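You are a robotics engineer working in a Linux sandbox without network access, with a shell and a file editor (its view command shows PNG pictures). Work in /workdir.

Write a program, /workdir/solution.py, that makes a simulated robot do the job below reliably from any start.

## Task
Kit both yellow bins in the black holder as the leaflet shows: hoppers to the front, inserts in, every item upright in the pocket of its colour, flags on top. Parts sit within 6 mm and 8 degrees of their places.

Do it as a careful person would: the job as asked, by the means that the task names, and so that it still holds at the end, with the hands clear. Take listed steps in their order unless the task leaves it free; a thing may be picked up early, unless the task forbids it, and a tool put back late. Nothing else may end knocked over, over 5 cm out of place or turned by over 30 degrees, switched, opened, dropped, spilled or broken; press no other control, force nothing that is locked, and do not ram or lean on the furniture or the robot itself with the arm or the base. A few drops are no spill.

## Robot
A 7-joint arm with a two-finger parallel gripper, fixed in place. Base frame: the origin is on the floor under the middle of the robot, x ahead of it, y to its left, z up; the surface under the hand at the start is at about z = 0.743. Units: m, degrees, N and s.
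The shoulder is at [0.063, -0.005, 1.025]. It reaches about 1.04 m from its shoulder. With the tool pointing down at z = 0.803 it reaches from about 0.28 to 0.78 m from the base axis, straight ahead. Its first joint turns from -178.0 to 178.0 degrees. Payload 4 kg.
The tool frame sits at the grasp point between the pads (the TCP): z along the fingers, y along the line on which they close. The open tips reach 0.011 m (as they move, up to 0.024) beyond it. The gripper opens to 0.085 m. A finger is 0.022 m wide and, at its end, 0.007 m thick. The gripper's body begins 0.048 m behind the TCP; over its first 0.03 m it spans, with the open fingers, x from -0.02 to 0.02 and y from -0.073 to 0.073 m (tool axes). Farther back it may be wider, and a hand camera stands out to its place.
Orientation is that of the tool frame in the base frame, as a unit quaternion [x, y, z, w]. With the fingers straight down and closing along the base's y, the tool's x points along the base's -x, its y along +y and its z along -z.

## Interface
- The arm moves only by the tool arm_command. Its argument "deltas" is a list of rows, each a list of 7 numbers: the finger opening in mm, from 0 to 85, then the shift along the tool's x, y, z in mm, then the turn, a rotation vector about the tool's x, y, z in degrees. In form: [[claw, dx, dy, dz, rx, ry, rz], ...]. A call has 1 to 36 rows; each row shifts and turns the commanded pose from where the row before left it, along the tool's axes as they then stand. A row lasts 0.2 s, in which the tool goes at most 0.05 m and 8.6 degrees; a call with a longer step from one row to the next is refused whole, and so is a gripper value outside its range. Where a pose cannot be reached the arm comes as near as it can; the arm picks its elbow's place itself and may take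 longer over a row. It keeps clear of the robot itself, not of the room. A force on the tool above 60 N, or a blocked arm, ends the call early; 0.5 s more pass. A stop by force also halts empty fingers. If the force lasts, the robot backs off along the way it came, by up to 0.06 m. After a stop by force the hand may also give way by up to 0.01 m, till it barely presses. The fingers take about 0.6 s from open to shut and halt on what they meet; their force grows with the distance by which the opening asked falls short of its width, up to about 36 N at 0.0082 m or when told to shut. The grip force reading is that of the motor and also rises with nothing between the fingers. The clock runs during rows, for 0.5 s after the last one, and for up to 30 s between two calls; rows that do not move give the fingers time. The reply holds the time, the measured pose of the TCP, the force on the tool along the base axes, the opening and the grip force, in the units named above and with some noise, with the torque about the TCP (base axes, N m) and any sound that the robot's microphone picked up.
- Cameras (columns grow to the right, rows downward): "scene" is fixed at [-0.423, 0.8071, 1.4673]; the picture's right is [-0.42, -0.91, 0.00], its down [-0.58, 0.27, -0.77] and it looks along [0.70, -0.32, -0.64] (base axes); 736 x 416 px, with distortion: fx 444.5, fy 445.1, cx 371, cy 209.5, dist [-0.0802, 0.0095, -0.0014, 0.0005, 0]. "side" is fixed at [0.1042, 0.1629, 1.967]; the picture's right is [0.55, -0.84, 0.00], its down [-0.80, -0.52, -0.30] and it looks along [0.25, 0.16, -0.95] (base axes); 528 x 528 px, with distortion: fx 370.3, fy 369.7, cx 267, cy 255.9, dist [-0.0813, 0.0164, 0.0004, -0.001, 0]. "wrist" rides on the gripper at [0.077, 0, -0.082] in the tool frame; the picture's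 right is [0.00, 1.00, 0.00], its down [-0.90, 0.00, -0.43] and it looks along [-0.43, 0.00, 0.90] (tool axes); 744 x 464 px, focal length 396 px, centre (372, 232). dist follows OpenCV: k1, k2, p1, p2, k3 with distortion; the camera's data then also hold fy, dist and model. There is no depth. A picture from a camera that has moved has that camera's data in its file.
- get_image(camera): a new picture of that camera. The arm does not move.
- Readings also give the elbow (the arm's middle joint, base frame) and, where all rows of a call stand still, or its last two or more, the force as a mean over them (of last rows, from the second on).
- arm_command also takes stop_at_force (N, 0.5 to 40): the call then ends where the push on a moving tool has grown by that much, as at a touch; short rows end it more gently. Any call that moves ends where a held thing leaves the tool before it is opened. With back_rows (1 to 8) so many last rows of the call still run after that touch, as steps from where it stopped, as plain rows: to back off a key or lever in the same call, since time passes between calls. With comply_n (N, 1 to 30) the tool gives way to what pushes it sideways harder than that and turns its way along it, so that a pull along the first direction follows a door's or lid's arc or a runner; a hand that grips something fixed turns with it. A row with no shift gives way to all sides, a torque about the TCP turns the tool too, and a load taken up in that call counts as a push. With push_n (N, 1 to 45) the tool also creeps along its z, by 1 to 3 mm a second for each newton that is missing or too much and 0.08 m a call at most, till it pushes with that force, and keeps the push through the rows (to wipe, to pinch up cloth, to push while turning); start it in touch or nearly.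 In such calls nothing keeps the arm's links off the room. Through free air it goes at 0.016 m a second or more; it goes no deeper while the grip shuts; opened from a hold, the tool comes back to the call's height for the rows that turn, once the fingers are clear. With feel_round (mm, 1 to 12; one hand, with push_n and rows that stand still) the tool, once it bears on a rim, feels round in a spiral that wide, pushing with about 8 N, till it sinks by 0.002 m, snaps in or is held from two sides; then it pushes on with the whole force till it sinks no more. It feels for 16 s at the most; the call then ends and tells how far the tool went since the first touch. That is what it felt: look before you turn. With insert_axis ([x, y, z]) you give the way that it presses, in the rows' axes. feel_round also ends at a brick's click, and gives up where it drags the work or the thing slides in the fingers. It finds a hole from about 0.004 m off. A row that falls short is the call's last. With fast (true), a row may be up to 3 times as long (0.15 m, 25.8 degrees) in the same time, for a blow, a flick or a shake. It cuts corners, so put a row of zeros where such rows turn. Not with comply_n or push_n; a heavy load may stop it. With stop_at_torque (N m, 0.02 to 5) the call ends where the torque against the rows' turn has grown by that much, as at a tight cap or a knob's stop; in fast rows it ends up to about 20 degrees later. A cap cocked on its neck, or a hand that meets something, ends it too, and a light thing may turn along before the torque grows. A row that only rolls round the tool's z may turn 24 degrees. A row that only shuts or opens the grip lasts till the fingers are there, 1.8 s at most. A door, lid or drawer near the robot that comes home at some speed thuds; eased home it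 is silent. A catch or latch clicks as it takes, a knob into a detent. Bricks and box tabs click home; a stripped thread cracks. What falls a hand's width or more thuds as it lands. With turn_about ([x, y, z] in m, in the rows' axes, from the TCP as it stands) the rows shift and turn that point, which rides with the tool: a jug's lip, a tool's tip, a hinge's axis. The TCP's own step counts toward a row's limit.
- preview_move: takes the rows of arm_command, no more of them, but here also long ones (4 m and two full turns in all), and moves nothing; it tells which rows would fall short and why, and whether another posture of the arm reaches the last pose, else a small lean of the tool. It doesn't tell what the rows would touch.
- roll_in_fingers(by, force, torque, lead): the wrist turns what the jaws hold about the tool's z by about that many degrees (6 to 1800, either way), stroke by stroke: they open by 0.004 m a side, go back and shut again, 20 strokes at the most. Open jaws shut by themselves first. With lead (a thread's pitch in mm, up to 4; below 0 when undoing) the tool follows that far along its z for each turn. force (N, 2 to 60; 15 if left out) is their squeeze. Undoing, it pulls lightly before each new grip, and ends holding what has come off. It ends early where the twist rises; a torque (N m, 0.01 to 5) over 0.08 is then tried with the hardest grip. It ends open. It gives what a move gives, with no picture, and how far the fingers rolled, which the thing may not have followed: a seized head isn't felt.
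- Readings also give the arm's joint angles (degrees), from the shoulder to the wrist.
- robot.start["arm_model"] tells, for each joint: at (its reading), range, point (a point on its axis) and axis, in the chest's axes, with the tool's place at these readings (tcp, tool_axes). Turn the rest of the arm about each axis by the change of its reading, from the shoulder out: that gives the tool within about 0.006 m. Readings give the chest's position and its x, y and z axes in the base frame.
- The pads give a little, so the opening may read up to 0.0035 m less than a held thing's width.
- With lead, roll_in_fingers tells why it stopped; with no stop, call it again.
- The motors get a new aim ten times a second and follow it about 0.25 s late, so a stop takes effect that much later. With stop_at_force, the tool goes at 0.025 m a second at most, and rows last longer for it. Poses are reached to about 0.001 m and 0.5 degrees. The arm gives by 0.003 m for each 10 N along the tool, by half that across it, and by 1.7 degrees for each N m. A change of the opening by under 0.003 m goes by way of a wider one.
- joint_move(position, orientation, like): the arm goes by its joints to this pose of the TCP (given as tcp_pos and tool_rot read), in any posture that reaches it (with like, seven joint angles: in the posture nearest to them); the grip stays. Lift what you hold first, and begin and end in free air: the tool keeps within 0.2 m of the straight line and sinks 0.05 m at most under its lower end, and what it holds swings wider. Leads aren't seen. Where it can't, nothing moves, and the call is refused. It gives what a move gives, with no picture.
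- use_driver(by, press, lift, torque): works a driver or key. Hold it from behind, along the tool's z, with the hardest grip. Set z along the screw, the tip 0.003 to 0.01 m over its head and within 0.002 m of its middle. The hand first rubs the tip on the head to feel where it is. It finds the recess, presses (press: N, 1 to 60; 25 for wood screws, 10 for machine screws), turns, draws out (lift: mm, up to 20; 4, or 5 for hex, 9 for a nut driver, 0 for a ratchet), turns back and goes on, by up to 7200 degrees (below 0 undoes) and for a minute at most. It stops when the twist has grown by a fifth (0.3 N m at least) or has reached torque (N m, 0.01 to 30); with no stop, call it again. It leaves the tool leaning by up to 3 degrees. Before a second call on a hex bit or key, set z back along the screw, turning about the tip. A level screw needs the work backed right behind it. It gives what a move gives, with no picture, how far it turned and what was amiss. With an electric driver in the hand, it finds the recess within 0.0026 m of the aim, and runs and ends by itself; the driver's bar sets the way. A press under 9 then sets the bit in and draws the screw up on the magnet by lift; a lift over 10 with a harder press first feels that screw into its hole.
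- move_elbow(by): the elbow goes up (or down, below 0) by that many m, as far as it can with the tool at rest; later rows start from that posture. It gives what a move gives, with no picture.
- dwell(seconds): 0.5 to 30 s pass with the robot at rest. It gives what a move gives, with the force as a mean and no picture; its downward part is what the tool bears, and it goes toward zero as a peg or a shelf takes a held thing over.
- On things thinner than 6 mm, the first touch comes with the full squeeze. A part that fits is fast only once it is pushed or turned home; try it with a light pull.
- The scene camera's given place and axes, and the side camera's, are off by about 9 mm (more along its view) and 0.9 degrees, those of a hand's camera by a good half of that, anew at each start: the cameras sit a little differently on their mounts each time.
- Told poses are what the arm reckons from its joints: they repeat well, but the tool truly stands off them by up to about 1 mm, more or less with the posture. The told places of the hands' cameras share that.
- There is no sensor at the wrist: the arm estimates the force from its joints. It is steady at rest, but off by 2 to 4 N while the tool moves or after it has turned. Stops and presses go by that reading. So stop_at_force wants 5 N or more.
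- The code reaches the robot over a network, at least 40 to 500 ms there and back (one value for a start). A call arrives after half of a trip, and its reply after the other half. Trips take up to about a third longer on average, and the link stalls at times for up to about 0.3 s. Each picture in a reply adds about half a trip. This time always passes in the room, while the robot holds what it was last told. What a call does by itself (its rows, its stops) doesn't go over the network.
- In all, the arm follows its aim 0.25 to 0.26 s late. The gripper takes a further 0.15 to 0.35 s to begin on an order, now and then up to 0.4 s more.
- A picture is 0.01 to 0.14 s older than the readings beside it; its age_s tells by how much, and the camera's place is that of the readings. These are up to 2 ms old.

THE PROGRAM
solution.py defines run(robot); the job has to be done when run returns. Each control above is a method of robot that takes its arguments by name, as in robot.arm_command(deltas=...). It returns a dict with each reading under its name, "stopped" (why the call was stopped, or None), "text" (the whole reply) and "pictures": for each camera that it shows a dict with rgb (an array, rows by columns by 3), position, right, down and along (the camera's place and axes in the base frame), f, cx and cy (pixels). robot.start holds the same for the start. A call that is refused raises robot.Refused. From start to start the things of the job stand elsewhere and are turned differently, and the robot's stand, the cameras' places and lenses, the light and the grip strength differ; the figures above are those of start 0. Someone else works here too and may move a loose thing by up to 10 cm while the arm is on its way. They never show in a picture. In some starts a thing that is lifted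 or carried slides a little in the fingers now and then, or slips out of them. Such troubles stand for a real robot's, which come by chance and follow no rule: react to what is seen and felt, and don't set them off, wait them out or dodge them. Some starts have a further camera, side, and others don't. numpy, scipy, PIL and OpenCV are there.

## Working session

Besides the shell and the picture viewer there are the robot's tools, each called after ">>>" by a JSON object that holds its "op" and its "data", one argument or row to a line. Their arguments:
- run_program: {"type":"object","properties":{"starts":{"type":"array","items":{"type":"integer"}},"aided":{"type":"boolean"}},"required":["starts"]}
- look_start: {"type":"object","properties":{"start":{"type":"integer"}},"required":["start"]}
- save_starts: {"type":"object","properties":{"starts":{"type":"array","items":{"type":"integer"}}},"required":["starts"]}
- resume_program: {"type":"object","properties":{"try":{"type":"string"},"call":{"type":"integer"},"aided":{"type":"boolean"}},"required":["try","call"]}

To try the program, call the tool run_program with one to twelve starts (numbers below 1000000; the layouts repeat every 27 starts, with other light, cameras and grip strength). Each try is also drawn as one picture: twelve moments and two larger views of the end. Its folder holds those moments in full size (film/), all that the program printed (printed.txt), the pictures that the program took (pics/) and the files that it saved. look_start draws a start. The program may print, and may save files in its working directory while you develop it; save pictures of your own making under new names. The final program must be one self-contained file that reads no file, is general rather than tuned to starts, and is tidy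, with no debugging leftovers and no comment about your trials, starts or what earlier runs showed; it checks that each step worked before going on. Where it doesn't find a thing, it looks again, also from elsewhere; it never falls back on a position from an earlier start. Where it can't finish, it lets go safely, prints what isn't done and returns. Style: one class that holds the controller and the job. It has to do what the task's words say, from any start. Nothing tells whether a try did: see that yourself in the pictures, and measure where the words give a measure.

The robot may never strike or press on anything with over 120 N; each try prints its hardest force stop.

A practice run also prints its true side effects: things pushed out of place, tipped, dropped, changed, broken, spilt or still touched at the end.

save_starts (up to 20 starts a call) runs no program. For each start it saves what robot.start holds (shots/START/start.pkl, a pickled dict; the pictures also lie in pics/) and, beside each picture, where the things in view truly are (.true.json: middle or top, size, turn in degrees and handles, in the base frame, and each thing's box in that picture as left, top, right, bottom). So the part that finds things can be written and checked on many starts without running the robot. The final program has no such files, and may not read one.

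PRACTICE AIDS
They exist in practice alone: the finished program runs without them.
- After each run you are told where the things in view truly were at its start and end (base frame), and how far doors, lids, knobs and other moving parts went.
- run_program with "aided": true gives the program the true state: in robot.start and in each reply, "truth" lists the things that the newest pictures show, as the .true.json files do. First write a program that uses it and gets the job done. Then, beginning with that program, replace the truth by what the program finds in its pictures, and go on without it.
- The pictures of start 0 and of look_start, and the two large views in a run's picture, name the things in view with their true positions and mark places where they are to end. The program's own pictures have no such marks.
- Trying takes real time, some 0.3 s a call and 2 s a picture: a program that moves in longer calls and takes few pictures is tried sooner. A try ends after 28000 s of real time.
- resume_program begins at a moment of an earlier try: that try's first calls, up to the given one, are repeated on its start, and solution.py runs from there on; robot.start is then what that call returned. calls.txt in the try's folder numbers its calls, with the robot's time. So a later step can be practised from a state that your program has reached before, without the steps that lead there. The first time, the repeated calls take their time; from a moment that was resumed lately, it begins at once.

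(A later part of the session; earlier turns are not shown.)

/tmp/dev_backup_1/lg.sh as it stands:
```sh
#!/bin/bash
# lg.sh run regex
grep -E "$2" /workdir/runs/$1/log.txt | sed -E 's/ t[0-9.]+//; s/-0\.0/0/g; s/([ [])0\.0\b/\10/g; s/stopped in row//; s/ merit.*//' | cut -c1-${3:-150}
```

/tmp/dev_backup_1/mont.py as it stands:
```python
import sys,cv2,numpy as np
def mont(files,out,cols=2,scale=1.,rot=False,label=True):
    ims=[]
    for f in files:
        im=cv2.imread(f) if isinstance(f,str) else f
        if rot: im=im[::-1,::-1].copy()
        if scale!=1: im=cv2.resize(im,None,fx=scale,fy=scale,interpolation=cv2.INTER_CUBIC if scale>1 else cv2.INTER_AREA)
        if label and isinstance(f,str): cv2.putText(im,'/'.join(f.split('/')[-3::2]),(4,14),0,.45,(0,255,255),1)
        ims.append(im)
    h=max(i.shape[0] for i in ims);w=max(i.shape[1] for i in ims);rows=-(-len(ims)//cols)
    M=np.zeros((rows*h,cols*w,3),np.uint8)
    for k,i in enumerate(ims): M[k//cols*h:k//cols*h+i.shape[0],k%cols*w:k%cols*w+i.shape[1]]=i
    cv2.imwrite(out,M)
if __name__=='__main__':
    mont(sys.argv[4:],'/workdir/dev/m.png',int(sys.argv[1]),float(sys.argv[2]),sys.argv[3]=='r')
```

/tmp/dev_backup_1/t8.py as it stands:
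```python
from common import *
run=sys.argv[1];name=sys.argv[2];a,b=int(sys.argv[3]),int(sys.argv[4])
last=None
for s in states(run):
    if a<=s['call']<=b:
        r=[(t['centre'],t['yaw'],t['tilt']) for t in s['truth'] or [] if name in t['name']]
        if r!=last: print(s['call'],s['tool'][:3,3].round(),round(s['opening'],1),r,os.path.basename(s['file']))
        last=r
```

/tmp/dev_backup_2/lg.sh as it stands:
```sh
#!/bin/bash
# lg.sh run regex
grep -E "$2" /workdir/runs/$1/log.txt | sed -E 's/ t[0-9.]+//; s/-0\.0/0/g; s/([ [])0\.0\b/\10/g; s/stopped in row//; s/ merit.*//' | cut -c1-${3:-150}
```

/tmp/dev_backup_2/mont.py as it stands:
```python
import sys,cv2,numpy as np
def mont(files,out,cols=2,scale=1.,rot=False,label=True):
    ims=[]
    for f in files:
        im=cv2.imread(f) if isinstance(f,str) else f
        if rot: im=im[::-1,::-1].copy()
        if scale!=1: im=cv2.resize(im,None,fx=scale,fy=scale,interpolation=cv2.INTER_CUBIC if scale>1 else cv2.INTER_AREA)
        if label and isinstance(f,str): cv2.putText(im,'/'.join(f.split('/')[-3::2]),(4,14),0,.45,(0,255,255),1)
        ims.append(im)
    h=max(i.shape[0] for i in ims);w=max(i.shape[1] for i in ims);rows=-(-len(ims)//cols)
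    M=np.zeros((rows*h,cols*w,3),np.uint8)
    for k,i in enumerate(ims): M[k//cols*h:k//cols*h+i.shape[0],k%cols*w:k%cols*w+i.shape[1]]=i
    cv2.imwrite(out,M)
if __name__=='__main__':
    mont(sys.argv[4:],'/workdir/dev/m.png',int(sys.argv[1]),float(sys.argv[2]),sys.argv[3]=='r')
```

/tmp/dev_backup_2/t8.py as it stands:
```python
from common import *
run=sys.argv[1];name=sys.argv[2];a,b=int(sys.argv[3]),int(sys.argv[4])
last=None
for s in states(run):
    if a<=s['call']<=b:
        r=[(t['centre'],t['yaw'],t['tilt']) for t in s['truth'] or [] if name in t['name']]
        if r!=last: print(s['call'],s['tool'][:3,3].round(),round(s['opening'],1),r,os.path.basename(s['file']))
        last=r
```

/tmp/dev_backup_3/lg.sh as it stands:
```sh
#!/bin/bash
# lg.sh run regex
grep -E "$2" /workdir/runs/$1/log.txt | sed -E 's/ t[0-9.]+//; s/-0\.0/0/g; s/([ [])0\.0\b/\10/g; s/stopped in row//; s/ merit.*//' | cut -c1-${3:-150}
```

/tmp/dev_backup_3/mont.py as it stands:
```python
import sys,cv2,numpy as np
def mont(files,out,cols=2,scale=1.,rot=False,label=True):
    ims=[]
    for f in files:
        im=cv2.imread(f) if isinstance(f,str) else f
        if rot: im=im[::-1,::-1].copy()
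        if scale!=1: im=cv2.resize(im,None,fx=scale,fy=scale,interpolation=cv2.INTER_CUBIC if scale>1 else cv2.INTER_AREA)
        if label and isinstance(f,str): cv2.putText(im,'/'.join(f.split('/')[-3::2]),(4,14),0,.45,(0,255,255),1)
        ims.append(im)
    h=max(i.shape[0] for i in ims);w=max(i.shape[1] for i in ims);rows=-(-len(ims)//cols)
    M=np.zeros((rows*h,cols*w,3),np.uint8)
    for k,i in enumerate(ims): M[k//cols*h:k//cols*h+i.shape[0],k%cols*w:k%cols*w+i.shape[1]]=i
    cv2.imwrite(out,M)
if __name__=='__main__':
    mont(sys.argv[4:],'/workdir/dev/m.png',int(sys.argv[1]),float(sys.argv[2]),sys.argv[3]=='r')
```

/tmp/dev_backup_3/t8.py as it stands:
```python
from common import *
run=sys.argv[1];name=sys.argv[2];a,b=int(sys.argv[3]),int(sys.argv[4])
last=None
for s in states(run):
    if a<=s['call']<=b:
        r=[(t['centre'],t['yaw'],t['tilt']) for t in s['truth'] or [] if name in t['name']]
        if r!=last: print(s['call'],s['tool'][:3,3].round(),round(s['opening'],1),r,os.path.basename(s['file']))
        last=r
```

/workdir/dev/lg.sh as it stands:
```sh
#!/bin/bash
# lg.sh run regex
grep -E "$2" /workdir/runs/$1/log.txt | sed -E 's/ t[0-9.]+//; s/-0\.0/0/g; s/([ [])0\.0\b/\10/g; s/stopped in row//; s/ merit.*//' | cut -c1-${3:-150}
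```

```bash
cd /workdir/dev; ./lg.sh 019_start15 "flag" 120 | grep -vE "SAY|LOSE" | head -13; echo; ./lg.sh 019_start5 "red flag" 120 | grep -vE "SAY|LOSE" | sed -n '9,18p'; echo;  ./lg.sh 019_start9 "anchor" 120 | grep -vE "SAY|LOSE" | sed -n '11,17p'; echo; ./lg.sh 019_start12 "green carton" 120 | grep -vE "SAY|LOSE" | sed -n '7,14p'; python3 t8.py 019_start12 thread 0 600 | head -5 | cut -c1-120
```

```text
#29 find wood flag rack 0.89 
#29 find red flag 0.81 [-0.9 -0.5 0.4 -0.4 0 0]
#29 find green flag 0.61 
#187 PICK red flag tilt 0 at [-0.  0.] w 44 depth 0 z 52 lean 0 final True
#190 fit confirm red flag 0.85 moved [-0.1 0.8 0 0 0 1.0] err [-0.6 0 0.6 0.6 0 0]
#192 fit confirm red flag 0.93 moved [-0.1 0.3 0 0 0 -0.3] err [-0.4 0.3 0.6 0.3 0 0]
#194 fit confirm red flag 0 moved [0 0 0 0 0 0] err [-0.4 0.3 0.6 0.3 0 0]
#204 fit locate red flag 0.72 moved [0.1 -0.7 0 0 0 -0.2] err [-0.8 -0.2 0.6 0 0 0]
#204 find red flag 0.82 [-0.8 -0.2 0.6 0 0 0]
#204 find red flag 0.82 [-0.8 -0.2 0.6 0 0 0]
#204 PICK red flag tilt 0 at [-0.  0.] w 44 depth 0 z 52 lean 0 final True
#207 fit confirm red flag 0.88 moved [0.2 0.2 0 0 0 0.3] err [-0.6 -0.2 0.6 0.3 0 0]
#209 fit confirm red flag 0.92 moved [-0.4 0.5 0 0 0 -0.3] err [-0.6 0.4 0.6 0.1 0 0]

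#242 find red flag None 
#242 find red flag 0.83 [-1.0 0.9 -1.4 0.1 180.0 180.0]
#242 DRAG red flag [-70.   1.   0.] [251. 547. 760.]
#257 fit locate red flag 0.03 moved [-0.9 1.8 0 0 0 -2.0] err [24.1 10.2 16.6 3.1 180.0 90.0]
#257 find red flag None 
#257 find red flag 0.82 [-0.7 -0.8 -0.4 0.8 90.0 90.0]
#257 PICK red flag tilt 70 at [ 0. 20.] w 44 depth 2.5 z 36 lean 90 final False
#260 fit confirm red flag 0.74 moved [-0.2 0 0.9 0 -0.5 0] err [0.2 -0.4 -0.4 0.3 90.0 90.0]
#262 fit confirm red flag 0.78 moved [-0.3 0 -0.2 0 0.3 0] err [0.2 -0.8 -0.4 0.5 90.0 90.0]
#264 fit confirm red flag 0.94 moved [-0.1 0 0.3 0 -0.2 0] err [0.6 -0.6 -0.4 0.3 90.0 90.0]

#190 find steel anchor None 
#190 find steel anchor 0.64 [-0.6 2.5 0.7 0 87.0 87.0]
#190 find steel anchor 0.74 [-0.6 2.5 0.7 0 87.0 87.0]
#190 PICK steel anchor tilt -45 at [-20.  -0.] w 12 depth 2.5 z 68 lean 87 final False
#193 fit confirm steel anchor 0.29 moved [0.3 1.4 -0.8 0.7 -0.2 0] err [-1.3 3.3 0.7 0 87.0 87.0]
#203 fit locate steel anchor 0.57 moved [-0.1 -0.4 0.2 -0.3 0.1 0] err [-0.5 2.4 0.7 0 87.0 87.0]
#203 find steel anchor 0.67 [-0.5 2.4 0.7 0 87.0 87.0]

#116 SLIP green carton None tool [ 619.   62. 1011.] [('threadlocker bottle', [0.552, -0.344, 0.013], 90), ('sensor cart
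#126 fit locate green carton 0 moved [-0.9 -0.2 -0.2 0.1 0 -0.3] err [-27.7 99.0 206.0 -50.1 12.6 90.0]
#126 find green carton 0.94 [-0.3 0.9 0.2 -0.2 90.0 90.0]
#126 PICK green carton tilt 45 at [-0. -9.] w 40 depth 12 z 102 lean 90 final False
#129 fit confirm green carton 0.92 moved [-0.2 0 0.9 0 0 0] err [0 0.1 0.2 -0.3 90.0 90.0]
#131 fit confirm green carton 0.96 moved [0.3 0 -3.2 0 0 0] err [-0.6 3.2 0.2 -0.3 90.0 90.0]
#133 fit confirm green carton 0.51 moved [7.0 0 2.6 0 -3.4 0] err [-3.7 0.3 0.2 3.2 90.0 90.0]
#143 fit locate green carton 0.92 moved [-0.1 0 2.3 0 0 0] err [-0.2 0.9 0.2 -0.3 90.0 90.0]
2 [ 346.  345. 1136.] 85.3 [([0.649, -0.091, 0.801], -38.0, 0)] 003_wrist.png
116 [ 619.   62. 1011.] 21.3 [([0.552, -0.344, 0.013], 161.0, 90)] 142_wrist.png
```

```bash
cd /workdir/dev; ./lg.sh 019_start5 "red flag" 120 | grep -vE "SAY|LOSE" | sed -n '19,28p'; R=../runs/019_start; python3 mont.py 3 .56 n ${R}15/v194.jpg ${R}9/v193.jpg ${R}12/v133.jpg $(ls ${R}5/v2[7-9]*.jpg | head -1) $(grep "LOSE confirm red flag" ${R}5/log.txt | head -1 | awk -v r=${R}5 '{print r"/v"substr($1,2)".jpg"}')  $(grep "LOSE confirm green flag" ${R}9/log.txt | head -1 | awk -v r=${R}9 '{print r"/v"substr($1,2)".jpg"}')
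```

```text
#269 aim red flag 0.84 moved [0 1.6 -0.5 2.1 0 0] err [0.1 0.2 0.4 0 92.3 90.0]
#271 aim red flag 0.88 moved [0 1.4 -0.4 1.7 0 0] err [0.3 -0.4 1.0 -0.1 89.5 88.0]
#277 fit put red flag 0.77 moved [-0.3 0 0.4 0 0 0] err [-0.4 0.1 -0.4 0.1 90.0 90.0]
#277 PICK red flag tilt 45 at [ -0. -18.] w 44 depth 2.5 z 47 lean 90 final False
#280 fit confirm red flag 0 moved [0 0 0 0 0 0] err [-0.4 0.1 -0.4 0.1 90.0 90.0]
#294 fit locate red flag 0.85 moved [0.3 0 0.3 0 -0.1 0] err [-0.4 0.5 -0.4 0.2 90.0 90.0]
#294 PICK red flag tilt 45 at [ -0. -18.] w 44 depth 2.5 z 47 lean 90 final False
#297 fit confirm red flag 0 moved [0 0 0 0 0 0] err [-0.4 0.5 -0.4 0.2 90.0 90.0]
#311 fit locate red flag 0.84 moved [0 0 -0.1 0 -0.3 0] err [-0.5 0.4 -0.4 0.6 90.0 90.0]
#311 PICK red flag tilt 45 at [ -0. -18.] w 44 depth 2.5 z 47 lean 90 final False
```

View /workdir/dev/m.png

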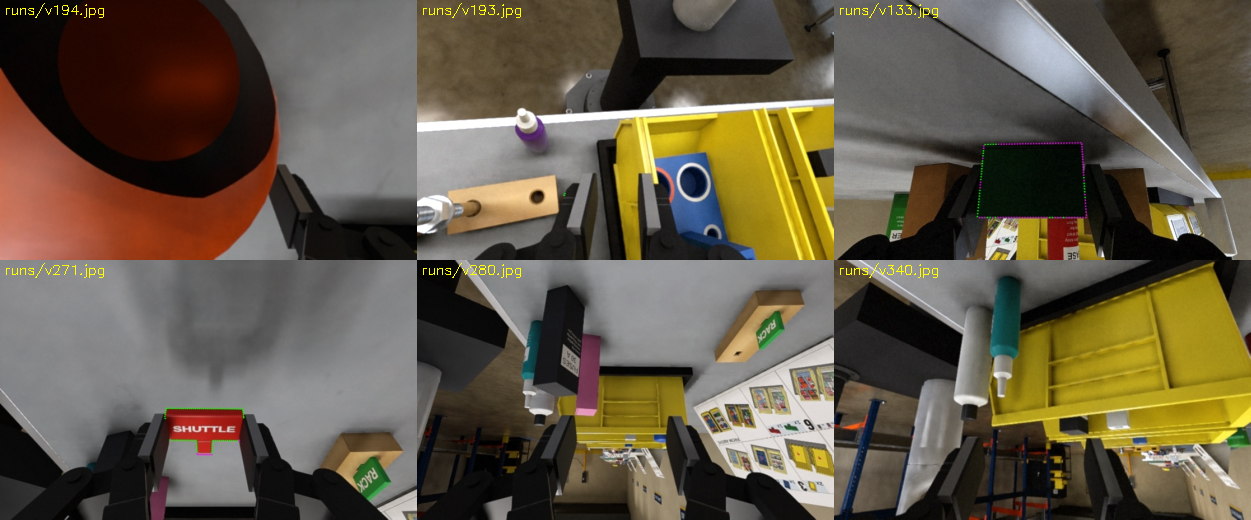

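```bash
cd /workdir/dev; for n in 12 9 15 17; do echo == $n; ./lg.sh 019_start$n "DRAG|move drag|PICK (steel|.* flag)|SLIP|INJECT|no way|stopped on" 105 | uniq -f1 | sed -E 's/the commanded.*//; s/ at \[[^]]*\]//' | head -$([ $n = 17 ] && echo 32 || echo 9); done; tail -8 ../runs/019_start10/log.txt | head -4
```

```text
== 12
#113 INJECT green carton l
#116 SLIP green carton None tool [ 619.   62. 1011.] [('threadlocker bottle', [0.552, -0.344, 0.013], 90)
#285 PICK red flag tilt 0 w 6 depth 0 z 50 lean 0 final True
#295 INJECT red flag l
#298 SLIP red flag None tool [442. 492. 950.] [('threadlocker bottle', [0.552, -0.344, 0.013], 90), ('kit
#308 PICK red flag tilt -90 w 44 depth 2.5 z 29 lean 90 final False
#328 PICK red flag tilt 90 w 44 depth 2.5 z 29 lean 90 final False
#348 PICK red flag tilt 60 w 44 depth 2.5 z 44 lean 90 final False
#375 PICK red flag tilt 0 w 6 depth 0 z 50 lean 0 final True
== 9
#114 INJECT black carton l
#117 SLIP black carton None tool [ 382.  156. 1012.] [('fuse carton', [0.366, 0.281, 0.76], 90)]
#167 PICK steel anchor tilt 0 w 12 depth 0 z 139 lean 0 final True
#177 INJECT steel anchor l
#180 SLIP steel anchor None tool [ 395. -235. 1043.] [('floor anchor', [0.425, -0.277, 0.75], 87)]
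#190 PICK steel anchor tilt -45 w 12 depth 2.5 z 68 lean 87 final False
#203 PICK steel anchor tilt -45 w 12 depth 2.5 z 68 lean 87 final False
#216 PICK steel anchor tilt -45 w 12 depth 2.5 z 68 lean 87 final False
#229 PICK steel anchor tilt -45 w 12 depth 2.5 z 68 lean 87 final False
== 15
#2 REFUSED joint_move [3.0, -2.0, 3.0, 97.0, 0, 60.0, 0] [99.0, 29.0, 0, 56.0, 20.0, 80.0, -55.0] it foun
#3 REFUSED joint_move [48.0, 14.0, -2.0, 76.0, 12.0, 70.0, -29.0] [99.0, 29.0, 0, 56.0, 20.0, 80.0, -55.0
#4 REFUSED joint_move [72.0, 17.0, -3.0, 70.0, 12.0, 78.0, -42.0] [99.0, 29.0, 0, 56.0, 20.0, 80.0, -55.0
#4 REFUSED joint_move [72.0, 17.0, -3.0, 70.0, 12.0, 78.0, -42.0] [86.0, 12.0, -1.0, 72.0, 6.0, 83.0, -49
#4 REFUSED joint_move [72.0, 17.0, -3.0, 70.0, 12.0, 78.0, -42.0] [86.0, 5.0, 0, 78.0, 0, 85.0, -49.0] it
#6 REFUSED joint_move [89.0, 25.0, -3.0, 60.0, 19.0, 80.0, -51.0] [99.0, 29.0, 0, 56.0, 20.0, 80.0, -55.0
#8 REFUSED joint_move [94.0, 21.0, -3.0, 63.0, 15.0, 82.0, -55.0] [99.0, 29.0, 0, 56.0, 20.0, 80.0, -55.0
#8 REFUSED joint_move [94.0, 21.0, -3.0, 63.0, 15.0, 82.0, -55.0] [96.0, 13.0, -1.0, 71.0, 7.0, 84.0, -55
#8 REFUSED joint_move [94.0, 21.0, -3.0, 63.0, 15.0, 82.0, -55.0] [96.0, 5.0, 0, 78.0, 0, 85.0, -55.0] it
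== 17
#101 PICK steel anchor tilt 0 w 12 depth 0 z 139 lean 0 final True
#111 INJECT steel anchor l
#114 SLIP steel anchor None tool [ 516.  118. 1044.] [('floor anchor', [0.581, 0.123, 0.75], 87)]
#124 DRAG steel anchor [65. 27.  0.] [580. 124. 750.]
#127 move drag True  [-0.5 0.3 1.1 0.1 -0.1 0.1] F [0.6, -2.0, 0.7] 0
#128 move drag True  [0 0.1 -0.5 0 0 0] F [1.0, -1.4, -2.0] 0
#129 move drag False  [0.3 -0.3 -13.3 -0.1 0.3 -0.1] F [-4.6, -0.9, 6.9] 0
#130 move drag True  [-0.1 1.2 -3.9 -0.1 0.1 0] F [-0.2, 1.1, -1.5] 0
#167 PICK steel anchor tilt 70 w 12 depth 7 z 83 lean 87 final False
#187 PICK steel anchor tilt 45 w 12 depth 7 z 89 lean 90 final False
#217 DRAG steel anchor [34. 61.  0.] [279. 453. 781.]
#220 move drag True  [0.3 0.4 -0.4 -0.1 0 0.1] F [-1.6, -1.3, 0.5] 0
#221 move drag True  [0 0.5 0.1 0 0 0] F [0.5, -1.6, -1.5] 0
#222 move drag False  [-0.7 -0.5 -43.7 -0.1 0.2 0] F [-3.4, -5.3, 7.7] 0
#223 move drag True  [-0.1 -0.4 -4.8 0.2 -0.1 -0.1] F [0.5, 0.2, -3.2] 0
#268 SAY steel anchor: no way to take it
#312 PICK steel anchor tilt 0 w 12 depth 0 z 139 lean 0 final True
#322 INJECT steel anchor l
#325 SLIP steel anchor None tool [ 503.  168. 1045.] [('floor anchor', [0.548, 0.184, 0.75], 87), ('floor
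#361 PICK steel anchor tilt 90 w 12 depth 7 z 54 lean 94 final False
#404 PICK steel anchor tilt 70 w 12 depth 2.5 z 83 lean 87 final False
#453 PICK steel anchor tilt 60 w 12 depth 7 z 65 lean 87 final False
#517 PICK steel anchor tilt -45 w 12 depth 7 z 68 lean 87 final False
#558 PICK steel anchor tilt 0 w 12 depth 0 z 139 lean 0 final True
#564 SAY steel anchor: the hand was stopped on the way down
#574 PICK steel anchor tilt 0 w 12 depth 0 z 139 lean 0 final True
#603 PICK steel anchor tilt -110 w 12 depth 7 z 66 lean 102 final False
#623 PICK steel anchor tilt -60 w 12 depth 7 z 65 lean 90 final False
#658 PICK steel anchor tilt 0 w 12 depth 0 z 139 lean 0 final True
#668 SLIP steel anchor  6: the held thing left the tool; 
#678 PICK steel anchor tilt 0 w 12 depth 0 z 139 lean 0 final True
#698 PICK green flag tilt 20 w 6 depth 0 z 52 lean 0 final True
  File "solution.py", line 692, in probes
    probes += [(top[i], "black", -.4 / 12) for i in random.choice(collar, 12)]
                                                    ~~~~~~~~~~~~~^^^^^^^^^^^^
  File "numpy/random/_generator.pyx", line 869, in numpy.random._generator.Generator.choice
```

```bash
cd /workdir/dev && wc -l p*.py && cat p1_head.py
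```

```text
  292 p1_head.py
  163 p2_motion.py
  348 p3_vision.py
  441 p4_job.py
   29 prof.py
 1273 total
"""Kits two bins in their holder as the leaflet shows: bins, inserts, items, flags.

Every thing is modelled as a few coloured convex solids. The same models serve to find things in
the wrist camera's pictures, to measure how they sit in the hand and to plan free moves.
Lengths are in mm, angles in degrees, poses are 4 x 4 matrices in the base frame. A thing's own
frame lies under its foot, with x to the right and y to the back as it stands in the finished kit.
"""
from itertools import islice, product, takewhile
from types import SimpleNamespace

import cv2
import numpy as np
from scipy.ndimage import maximum_filter
from scipy.spatial import ConvexHull, cKDTree
from scipy.spatial.transform import Rotation

inv, norm = np.linalg.inv, np.linalg.norm

# The leaflet. For each kit: its bay's x, its insert, its flag and its items with their pockets.
KITS = (
    (-86, "white", "red", (
        ("bottle", "purple", -37, 0), ("bottle", "teal", 37, 0),
        ("cartridge", "red", 28, 66), ("can", "blue", -28, 66),
        ("carton", "green", -28, -66), ("carton", "black", 28, -66))),
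    (86, "blue", "green", (
        ("anchor", "steel", -37, 0), ("anchor", "steel", 37, 0),
        ("cartridge", "white", -28, -66), ("can", "orange", 28, -66),
        ("carton", "brown", -28, 66), ("carton", "pink", 28, 66))),
)
SLOTS = {"anchor": 30, "flag": 40}
RADIUS = {"can": 20, "cartridge": 17.5, "bottle": 13, "anchor": 6}
BAY_FLOOR, BIN_FLOOR, POCKET_FLOOR, RACK_FLOOR = 6, 3.6, 4.5, 6
INSERT_TOP, POST_TOP, SOCKET_DEPTH = 30, 125, 16

# How things are held: the length of pad in use, and the places (x, y, the tips' height, yaw, width).
HOLDS = {
    "bin": (24, [(x, y, 95, 90, 11) for x in (-65.5, 65.5) for y in range(-114, 91, 34)]
            + [(x, 115.3, 95, 0, 14.5) for x in (-35, 0, 35)]),
    "insert": (18, [(0, 0, 92, 0, 22), (0, 0, 92, 90, 18)]),
    "carton": (18, [(0, 0, 88, 0, 28), (0, 0, 88, 90, 40)]),
    "can": (18, [(0, 0, 95, 0, 39)]),
    "cartridge": (15, [(0, 0, 88, 0, 35)]),
    "bottle": (10, [(0, 0, 89, 0, 16)]),
    "anchor": (10, [(0, 0, 115.5, 0, 12)]),
    "flag": (10, [(0, 0, 26, 0, 6), (0, 0, 30, 90, 44)]),
}
TILTS = (0, 10, 20, 30, 45, 60)
# The same for things that have fallen over. The pads then reach past the thing's axis by one of the depths.
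LYING_HOLDS = {
    "carton": [(0, 0, z, yaw, width) for z in (80, 45, 10) for yaw, width in ((0, 28), (90, 40))],
    "can": [(0, 0, z, 0, 39) for z in (85, 50, 15)],
    "cartridge": [(0, 0, z, 0, 35) for z in (85, 50, 15)],
    "bottle": [(0, 0, z, 0, 25.5) for z in (58, 35, 10)],
    "anchor": [(0, 0, z, 0, 12) for z in (66, 45, 15)],
    "flag": [(0, 0, z, 90, 44) for z in (20, 25)],
}
LYING_TILTS, DEPTHS = (30, 45, 60, 70, 90, 110, 130), (12, 7, 2.5)
# Where to set a thing down, try after try: this far beside its place, along the pads and across them.
TRIES = ((0, 0), (0, 0), (4, 0), (-4, 0), (0, 2.5), (0, -2.5))

# Hue, its tolerance, least and greatest saturation.
COLOURS = {
    "yellow": (52, 11, .42, 1), "orange": (17, 8, .6, 1), "red": (2, 10, .5, 1),
    "brown": (28, 7, .42, .8), "wood": (33, 7, .36, .75), "pink": (338, 14, .3, .75),
    "purple": (277, 22, .3, 1), "blue": (220, 15, .35, 1), "teal": (177, 17, .35, 1),
    "green": (128, 28, .33, 1),
}

# Points on a can's silver ring and bottom, and on a carton's white labels.
MARKS = {
    "can": [(r * np.cos(a), r * np.sin(a), z) for r, z in ((20, 91), (12, 0)) for a in np.radians(range(0, 360, 15))],
    "carton": list(product(range(-12, 13, 4), (-14, 14), range(78, 95, 4))),
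}

# Rounds of places to look at, in the holder's frame: x, y, and the tool's yaw and tilt.
STATIONS = (
    ((-480, 30, 0, 25), (-170, -20, 0, 25), (170, -20, 0, 25), (480, 30, 0, 25),
     (300, 120, -90, 25), (0, 80, -90, 10), (0, 330, 0, 60), (0, 80, 90, 10), (-300, 120, 90, 25)),
    ((-420, -60, 40, 10), (-200, -130, 0, 0), (0, -130, 0, 0), (200, -130, 0, 0), (420, -60, -40, 10)),
    ((450, 200, 0, 40), (220, 200, 0, 40), (0, 160, 0, 40), (-220, 200, 0, 40), (-450, 200, 0, 40)),
)
ALL_ROUND = ((-75, 5), (0, 40), (0, 10), (75, 5))
BENCH_MIDDLE, BENCH_HALF = (0, 180), (700, 360)

# The arm and the hand.
UPPER_ARM, FOREARM, WRIST_TO_TCP = 420.8, 314.3, 309.5
DRAWN_IN = (5, 0, 78, 0, 85)
OPEN = 85.0
SAG = .025
PASSING_HEIGHT, LIFT, DRAG = 165, 50, 70
CAMERA_TILT = 25.476
CAMERA_AT = (76.9, 0, -81.7)
JOINT_LIMITS = 130, 115, 90, 142, 140, 110, 160
MAST, MAST_HEAD = (-60, 167), np.linspace((-42, 226, 1522), (-4, 144, 1522), 4)

# How far a fit may shift and turn a thing.
FIXED = 1e-4
RESTING, NUDGED, LOOSE = (20, 20, FIXED, FIXED, FIXED, 20), (1, 1, FIXED, FIXED, FIXED, .5), (20,) * 6
SURE, CERTAIN = .72, .86


def shift(x=0.0, y=0.0, z=0.0):
    pose = np.eye(4)
    pose[:3, 3] = x, y, z
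    return pose


def turn(x=0.0, y=0.0, z=0.0):
    """The turn by a rotation vector."""
    pose = np.eye(4)
    pose[:3, :3] = cv2.Rodrigues(np.radians([x, y, z]))[0]
    return pose


def to_pose(step):
    return shift(*step[:3]) @ turn(*step[3:])


def to_step(pose):
    return np.r_[pose[:3, 3], Rotation.from_matrix(pose[:3, :3]).as_rotvec(degrees=True)]


def apply(pose, points):
    return np.asarray(points) @ pose[:3, :3].T + pose[:3, 3]


def wrap(angle):
    return (angle + 180) % 360 - 180


def bearing(vector):
    return np.degrees(np.arctan2(vector[1], vector[0]))


def lean(pose):
    """The angle between a frame's z and the vertical."""
    return np.degrees(np.arccos(np.clip(pose[2, 2], -1, 1)))


def lies(thing, pose):
    return thing.kind in LYING_HOLDS and lean(pose) > 45


def downward(yaw, tilt=0.0):
    """The tool pointing down, its camera on the side `yaw`, the fingers swung by `tilt` that way."""
    return turn(z=yaw) @ turn(y=-tilt) @ turn(x=180)


def ramp(value, zero, one):
    return np.clip((value - zero) / (one - zero), 0, 1)


def solid(colour, points):
    """The convex hull of some points, with its face planes and with points along its edges."""
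    points = np.array(list(points), float)
    hull = ConvexHull(points)
    edges = {tuple(sorted(np.delete(face, k))) for i, face in enumerate(hull.simplices) for k in range(3)
             if hull.equations[i, :3] @ hull.equations[hull.neighbors[i, k], :3] < .9999}
    wire = np.vstack([np.linspace(points[a], points[b], int(norm(points[a] - points[b]) / 5) + 2)
                      for a, b in edges])
    centre = (points.min(0) + points.max(0)) / 2
    return SimpleNamespace(
        colour=colour, points=points[hull.vertices], wire=np.unique(wire.round(1), axis=0),
        planes=np.unique(hull.equations.round(5), axis=0),
        centre=centre, radius=norm(points - centre, axis=1).max())


def box(colour, xs, ys, zs):
    return solid(colour, product(xs, ys, zs))


def prism(colour, xs, outline):
    return solid(colour, ((x, y, z) for x in xs for y, z in outline))


def lathe(colour, profile, x=0, y=0, sides=24):
    angles = np.linspace(0, 2 * np.pi, sides, endpoint=False)
    return solid(colour, ((x + r * np.cos(a), y + r * np.sin(a), z) for r, z in profile for a in angles))


def finger_reach(gap):
    """How far the finger tips stand beyond the TCP at this opening."""
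    return 11 + .92 * (np.sqrt(57.1 ** 2 - (gap / 2 - 4.9) ** 2) - 43)


def hand_solids(gap):
    """The two pads, then the rest of the fingers, the gripper's body, the wrist and the camera."""
    tip, half = finger_reach(gap), gap / 2
    pad = [(s * x, z) for s in (-1, 1) for x, z in ((11, -38), (11, -6), (10.2, -3), (8, -.8), (5, 0))]
    solids = [solid("black", ((x, s * (half + y), tip + z) for x, z in pad for y in (0, 7.4))) for s in (-1, 1)]
    for s in (-1, 1):
        back = ((7, -4), (12, -6), (14, -37), (7, -37))
        joint = ((0, -38), (14, -36), (31, -48), (31, -58), (0, -52))
        solids.append(prism("black", (-8, 8), [(s * (half + y), tip + z) for y, z in back]))
        solids.append(prism("black", (-14, 14), [(s * (half + y), tip + z) for y, z in joint]))
        solids.append(prism("black", (-20, 20), [(s * (half + 2), tip - 41), (s * (half + 14), tip - 41),
                                                 (s * (half + 31), tip - 58), (s * 66, -80), (s * 8, -80)]))
    return solids + [
        box("black", (-20, 20), (-40, 40), (-80, -48)), box("black", (-38, 38), (-66, 66), (-105, -78)),
        lathe("black", ((50, -320), (50, -100)), sides=12), box("black", (30, 102), (-48, 48), (-135, -84))]


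def shape(kind, colour):
    """The solids of a thing."""
    if kind == "can":
        return [lathe(colour, ((18.5, 0), (19.8, 1), (19.8, 92), (19.4, 122.5), (18.2, 126), (15, 128)))]
    if kind == "cartridge":
        return [lathe(colour, ((16.5, 0), (17.4, 1), (17.4, 111), (15, 115), (8, 118))), lathe("black", ((7.7, 118), (7.7, 133)))]
    if kind == "bottle":
        return [lathe(colour, ((11.5, 0), (12.7, 1.5), (12.7, 80), (8, 87.5))), lathe("white", ((8, 87.5), (8, 103.7), (4, 106.5))),
                lathe("white", ((4.2, 106.5), (3.1, 122)), sides=12)]
    if kind == "anchor":
        return [lathe(colour, ((5, 0), (5.9, 1.5), (5.9, 129), (5.2, 130))), lathe(colour, ((12, 100), (12, 102.5))),
                lathe(colour, ((10.2, 102.5), (10.2, 113)), sides=12)]
    if kind == "carton":
        return [box(colour, (-20, 20), (-14, 14), (0, 118))]
    if kind == "flag":
        return [box(colour, (-21.8, 21.8), (-3, 3), (18.2, 41.2)), box(colour, (-5, 5), (-3, 3), (1.2, 18.2))]
    if kind == "flag rack":
        return [box(colour, (-70, 70), (-25, 25), (0, 22))]
    if kind == "anchor rack":
        return [box(colour, (-50, 50), (-20, 20), (0, 40))]
    if kind == "holder":
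        return [box(colour, (-169.5, 169.5), (-134.5, 126.5), (0, 18))]
    if kind == "insert":
        ring = (INSERT_TOP, INSERT_TOP + .3)
        pockets = next(kit[3] for kit in KITS if kit[1] == colour)
        return [box(colour, (-57, 57), (-102, 102), (0, INSERT_TOP)),
                box(colour, (-9, 9), (-11, 11), (INSERT_TOP, POST_TOP))] + [
            box("pale " + tint, (x - 26.75, x + 26.75), (y - 20.75, y + 20.75), ring) if item == "carton" else
            lathe("white" if tint in ("steel", "white") else "pale " + tint, [(RADIUS[item] + 6.75, z) for z in ring], x, y, 32)
            for item, tint, x, y in pockets]
    if kind == "bin":
        wall = ((-104.5, 0), (-139.5, 25), (-145.8, 69), (-130.5, 120), (109, 120), (107.5, 0))
        solids = [box(colour, (-66.7, 66.7), (-104.5, 107.5), (0, BIN_FLOOR)),
                  box("inner " + colour, (-59.5, 59.5), (-104.5, 104.4), (BIN_FLOOR, BIN_FLOOR + .4)),
                  box(colour, (-71, 71), (108.5, 122.8), (115, 126.4))]
        solids += [prism(colour, (-63, 63), outline) for outline in (
            ((104.4, 0), (107.5, 0), (109, 120), (106, 120)),
            ((-104.5, 0), (-139.5, 25), (-137, 27), (-104.5, BIN_FLOOR)),
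            ((-139.5, 25), (-145.8, 69), (-142.5, 69), (-137, 27)))]
        for s in (-1, 1):
            solids += [prism(colour, (s * 59.6, s * 64), wall), box(colour, (s * 64, s * 71), (-131, 122.8), (115, 126.4))]
        return solids
    sheet = (("white", 0, ((-210, 0), (210, 0), (210, 300), (-210, 300))),
             ("black", .5, ((-176, 237), (-106, 215), (-126, 167), (-197, 189))),
             ("yellow", .5, ((-74, 233), (-8, 212), (-9, 196), (-27, 155), (-93, 175), (-94, 188))))
    return [solid(tint, apply(shift(z=4) @ turn(x=-30), [(x, y, z) for x, z in outline for y in (-front, 1)]))
            for tint, front, outline in sheet]


def model(kind, colour, solids=None):
    """A thing. Its pose is None while it isn't known; `last` is then where it was before."""
    solids = solids or shape(kind, colour)
    wire = np.vstack([part.wire for part in solids])
    return SimpleNamespace(kind=kind, colour=colour, name=f"{colour} {kind}", solids=solids, wire=wire,
                           low=wire.min(0), high=wire.max(0), pose=None, last=None, done=False)


def posed(thing, pose):
    return SimpleNamespace(**{**vars(thing), "pose": pose})


def middle(thing):
    return apply(thing.pose, (thing.low + thing.high) / 2)


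def paint(image, points, value):
    """Fills the hull of some points in an image."""
    return cv2.fillConvexPoly(image, cv2.convexHull(points[:, :2].round().astype(np.int32)), value)


def peaks(image, least, apart):
    """Yields the cells (u, v) of an image's highest peaks, wiping each out."""
    while image.max() > least:
        peak = cv2.minMaxLoc(image)[3]
        yield peak
        cv2.circle(image, peak, apart, -1, -1)


def rests(thing, angles, heights=(0,)):
    """The poses of a thing that is tipped by these angles, each way, with its lowest point at these heights."""
    axes = ((0, 1), (1, 0), (0, -1), (-1, 0))[:1 if thing.kind in RADIUS else 4 if thing.high[0] > 55 else 2]
    turns = [turn(angle * x, angle * y) for angle in angles for x, y in (axes if angle % 180 else axes[:1])]
    centre = (0, 0, thing.high[2] / 2)
    return [shift(*-apply(tipped, centre)[:2], height - apply(tipped, thing.wire)[:, 2].min()) @ tipped
            for height in heights for tipped in turns]


def best_of(options):
    return max(filter(None, options), key=lambda option: option.merit, default=None)
```

```bash
cd /workdir/dev && cat p2_motion.py
```

```text
class Kitter:
    """The controller and the job."""

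    def __init__(self, robot):
        self.robot = robot
        self.held = self.grip = None
        self.read(robot.start)
        self.gap = OPEN
        self.arm = {key: np.array(value, float) for key, value in robot.start["arm_model"].items()}
        self.chest = shift(*np.multiply(robot.start["chest position"], 1000))
        self.shoulder = apply(self.chest, 1000 * np.r_[self.arm["point"][0, :2], self.arm["point"][1, 2]])
        self.mount = shift(*CAMERA_AT) @ turn(y=-CAMERA_TILT) @ turn(z=90)
        self.correction = {camera: np.eye(4) for camera in robot.start["pictures"]}
        self.grey = {}
        self.hands = {}
        self.table = 743.0

        self.holder, self.leaflet = model("holder", "black"), model("leaflet", "white")
        self.racks = {kind: model(kind + " rack", "wood") for kind in ("flag", "anchor")}
        self.spare = model("can", "green")
        self.bins, self.inserts, self.items, self.flags = [], [], [], []
        for bay, insert, flag, items in KITS:
            self.bins.append(self.part("bin", "yellow", self.holder, shift(bay, 3, BAY_FLOOR)))
            self.inserts.append(self.part("insert", insert, self.bins[-1], shift(z=BIN_FLOOR)))
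            self.flags.append(self.part("flag", flag, self.inserts[-1], shift(z=POST_TOP - SOCKET_DEPTH)))
            self.items += [self.part(kind, colour, self.inserts[-1], shift(x, y, POCKET_FLOOR))
                           for kind, colour, x, y in items]
        self.parts = self.bins + self.inserts + self.items + self.flags
        self.things = [self.holder, self.leaflet, self.spare, *self.racks.values(), *self.parts]
        self.blocked = []

    @staticmethod
    def part(kind, colour, parent, seat):
        """A thing of the kit, which belongs at `seat` in the frame of `parent`."""
        thing = model(kind, colour)
        thing.parent, thing.seat = parent, seat
        return thing

    def known(self, *but):
        return [thing for thing in self.things if thing.pose is not None and not any(thing is b for b in but)]

    def hand(self, pose, gap):
        gap = round(gap * 5) / 5
        if gap not in self.hands:
            self.hands[gap] = model("hand", "black", hand_solids(gap))
        return posed(self.hands[gap], pose)

    def read(self, reply):
        self.reply = reply
        self.tool = shift(*np.multiply(reply["tcp_pos"], 1000))
        self.tool[:3, :3] = Rotation.from_quat(reply["tool_rot"]).as_matrix()
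        self.opening = 1000 * reply["finger_gap"]
        if self.held and self.opening < self.held.width - 2.5:
            self.held.pose = self.tool @ inv(self.grip)
            self.lose(self.held)
            self.held = None
            raise RuntimeError("slipped out of the fingers")

    # ---------------------------------------------------------------- reach and room

    def joints(self, pose, swivel=0):
        """The joint angles that reach a pose, elbow up and clear of their limits and of the robot's mast; or None."""
        x, y, along = pose[:3, :3].T
        wrist = pose[:3, 3] - WRIST_TO_TCP * along - self.shoulder
        span = norm(wrist)
        if not 262 < span < 727:
            return None
        rise = np.arcsin(wrist[2] / span) + np.arccos((span + (UPPER_ARM ** 2 - FOREARM ** 2) / span) / UPPER_ARM / 2)
        out, elbow, up = (turn(*wrist / span * swivel) @ turn(z=bearing(wrist)))[:3, :3].T
        upper = np.cos(rise) * out + np.sin(rise) * up
        fore = (wrist - UPPER_ARM * upper) / FOREARM
        links = self.shoulder + np.vstack([np.linspace(UPPER_ARM * upper, end, 12) for end in (np.zeros(3), wrist)])
        if norm(links[:, :2] - MAST, axis=1).min() < 92 or norm(links[:, None] - MAST_HEAD, axis=2).min() < 124:
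            return self.joints(pose, swivel + 20) if span > 520 and swivel < 60 else None
        heading = bearing(upper if swivel else wrist)
        out, side, _ = turn(z=heading)[:3, :3].T
        hinge = np.cross(fore, along)
        angles = np.array([
            heading, bearing((upper[2], upper @ out)), bearing((elbow @ side, np.cross(elbow, side) @ upper)),
            np.degrees(np.arccos(upper @ fore)), bearing((elbow @ hinge, np.cross(hinge, elbow) @ fore)),
            bearing((fore @ along, norm(hinge))), bearing((-hinge @ y, hinge @ x))])
        if abs(angles[4]) > 100:
            angles[4:] = wrap(angles[4:] * (1, -1, 1) + (180, 0, 180))
        locked = abs(angles[5]) < 12 and abs(angles[4]) > 50
        return angles if not locked and (np.abs(angles) < JOINT_LIMITS).all() else None

    def forward(self, angles):
        """The tool's pose at these joint angles."""
        pose = shift(*1000 * self.arm["tcp"])
        pose[:3, :3] = self.arm["tool_axes"].T
        for point, axis, change in list(zip(1000 * self.arm["point"], self.arm["axis"], angles - self.arm["at"]))[::-1]:
            pose = shift(*point) @ turn(*axis * change) @ shift(*-point) @ pose
        return self.chest @ pose

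    @staticmethod
    def distance(body, others, far=20.0):
        """The gap between a body and the nearest of some others, `far` at the most."""
        gap = far
        for other in others:
            if norm(middle(body) - middle(other)) > (norm(body.high - body.low) + norm(other.high - other.low)) / 2 + far:
                continue
            for a, b in ((body, other), (other, body)):
                points = apply(inv(b.pose) @ a.pose, a.wire)
                points = points[((points > b.low - far) & (points < b.high + far)).all(1)]
                for part in b.solids if len(points) else ():
                    gap = min(gap, (points @ part.planes[:, :3].T + part.planes[:, 3]).max(1).min())
        return gap

    def load(self, tool):
        """The hand, and what it holds, with the tool at this pose."""
        bodies = [self.hand(tool, self.opening if self.held else self.gap)]
        return bodies + [posed(self.held, tool @ inv(self.grip))] if self.held else bodies

    def raised(self, tool, bodies=None):
        """The pose straight above `tool` at which the hand and its load pass over all that stands on the bench."""
        lowest = min(apply(body.pose, body.wire)[:, 2].min() for body in bodies or self.load(tool))
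        return shift(z=max(0, self.table + PASSING_HEIGHT - lowest)) @ tool

    # ---------------------------------------------------------------- moving

    def move(self, goal, step=30.0, **options):
        """Takes the tool along a straight line. Tells whether it got there."""
        way = to_step(inv(self.tool) @ goal)
        count = int(max(norm(way[:3]) / step, norm(way[3:]) / 6)) + 1
        path = [to_pose(way * share) for share in np.linspace(0, 1, min(count, 35) + 1)]
        rows = [[self.gap, *to_step(inv(a) @ b).tolist()] for a, b in zip(path, path[1:] + path[-1:])]
        self.read(self.robot.arm_command(deltas=rows, **options))
        return not self.reply["stopped"] and norm(self.tool[:3, 3] - goal[:3, 3]) < 5

    def fingers(self, gap):
        if gap != self.gap:
            self.gap = float(gap)
            self.read(self.robot.arm_command(deltas=[[self.gap, 0, 0, 0, 0, 0, 0]] * 3))

    def free_way(self, start, end):
        """Whether the tool keeps near the straight line, and clear, as the joints go from one posture to another."""
        tools = [self.forward(angles) for angles in np.linspace(start, end, int(np.abs(end - start).max() / 4) + 3)]
        path = np.array([tool[:3, 3] for tool in tools])
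        if norm(path - np.linspace(path[0], path[-1], len(path)), axis=1).max() > 170:
            return False
        others = self.known(self.held)
        return path[:, 2].min() > min(path[[0, -1], 2]) - 40 and all(
            self.distance(body, others, 8) >= 8 for tool in tools[1:-1] for body in self.load(tool))

    def travel(self, goal):
        """Swings the arm through free air to a pose; if need be in legs, drawn in. Tells whether it got there."""
        end = self.joints(goal)
        for legs, drawn in [(1, 0), *product((2, 3, 5), (0, .3, .6, 1))] if end is not None else ():
            stops = np.linspace(self.reply["joint angles"], end, legs + 1)
            stops[1:-1, 1:6] += drawn * (DRAWN_IN - stops[1:-1, 1:6])
            if not all(map(self.free_way, stops, stops[1:])):
                continue
            try:
                for angles, pose in zip(stops[1:], [*map(self.forward, stops[1:-1]), goal]):
                    self.read(self.robot.joint_move(position=(pose[:3, 3] / 1000).tolist(), like=angles.tolist(),
                                                    orientation=Rotation.from_matrix(pose[:3, :3]).as_quat().tolist()))
                    if self.reply["stopped"]:
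                        raise RuntimeError("the arm was stopped on its way")
                return True
            except self.robot.Refused:
                continue
        return False
```

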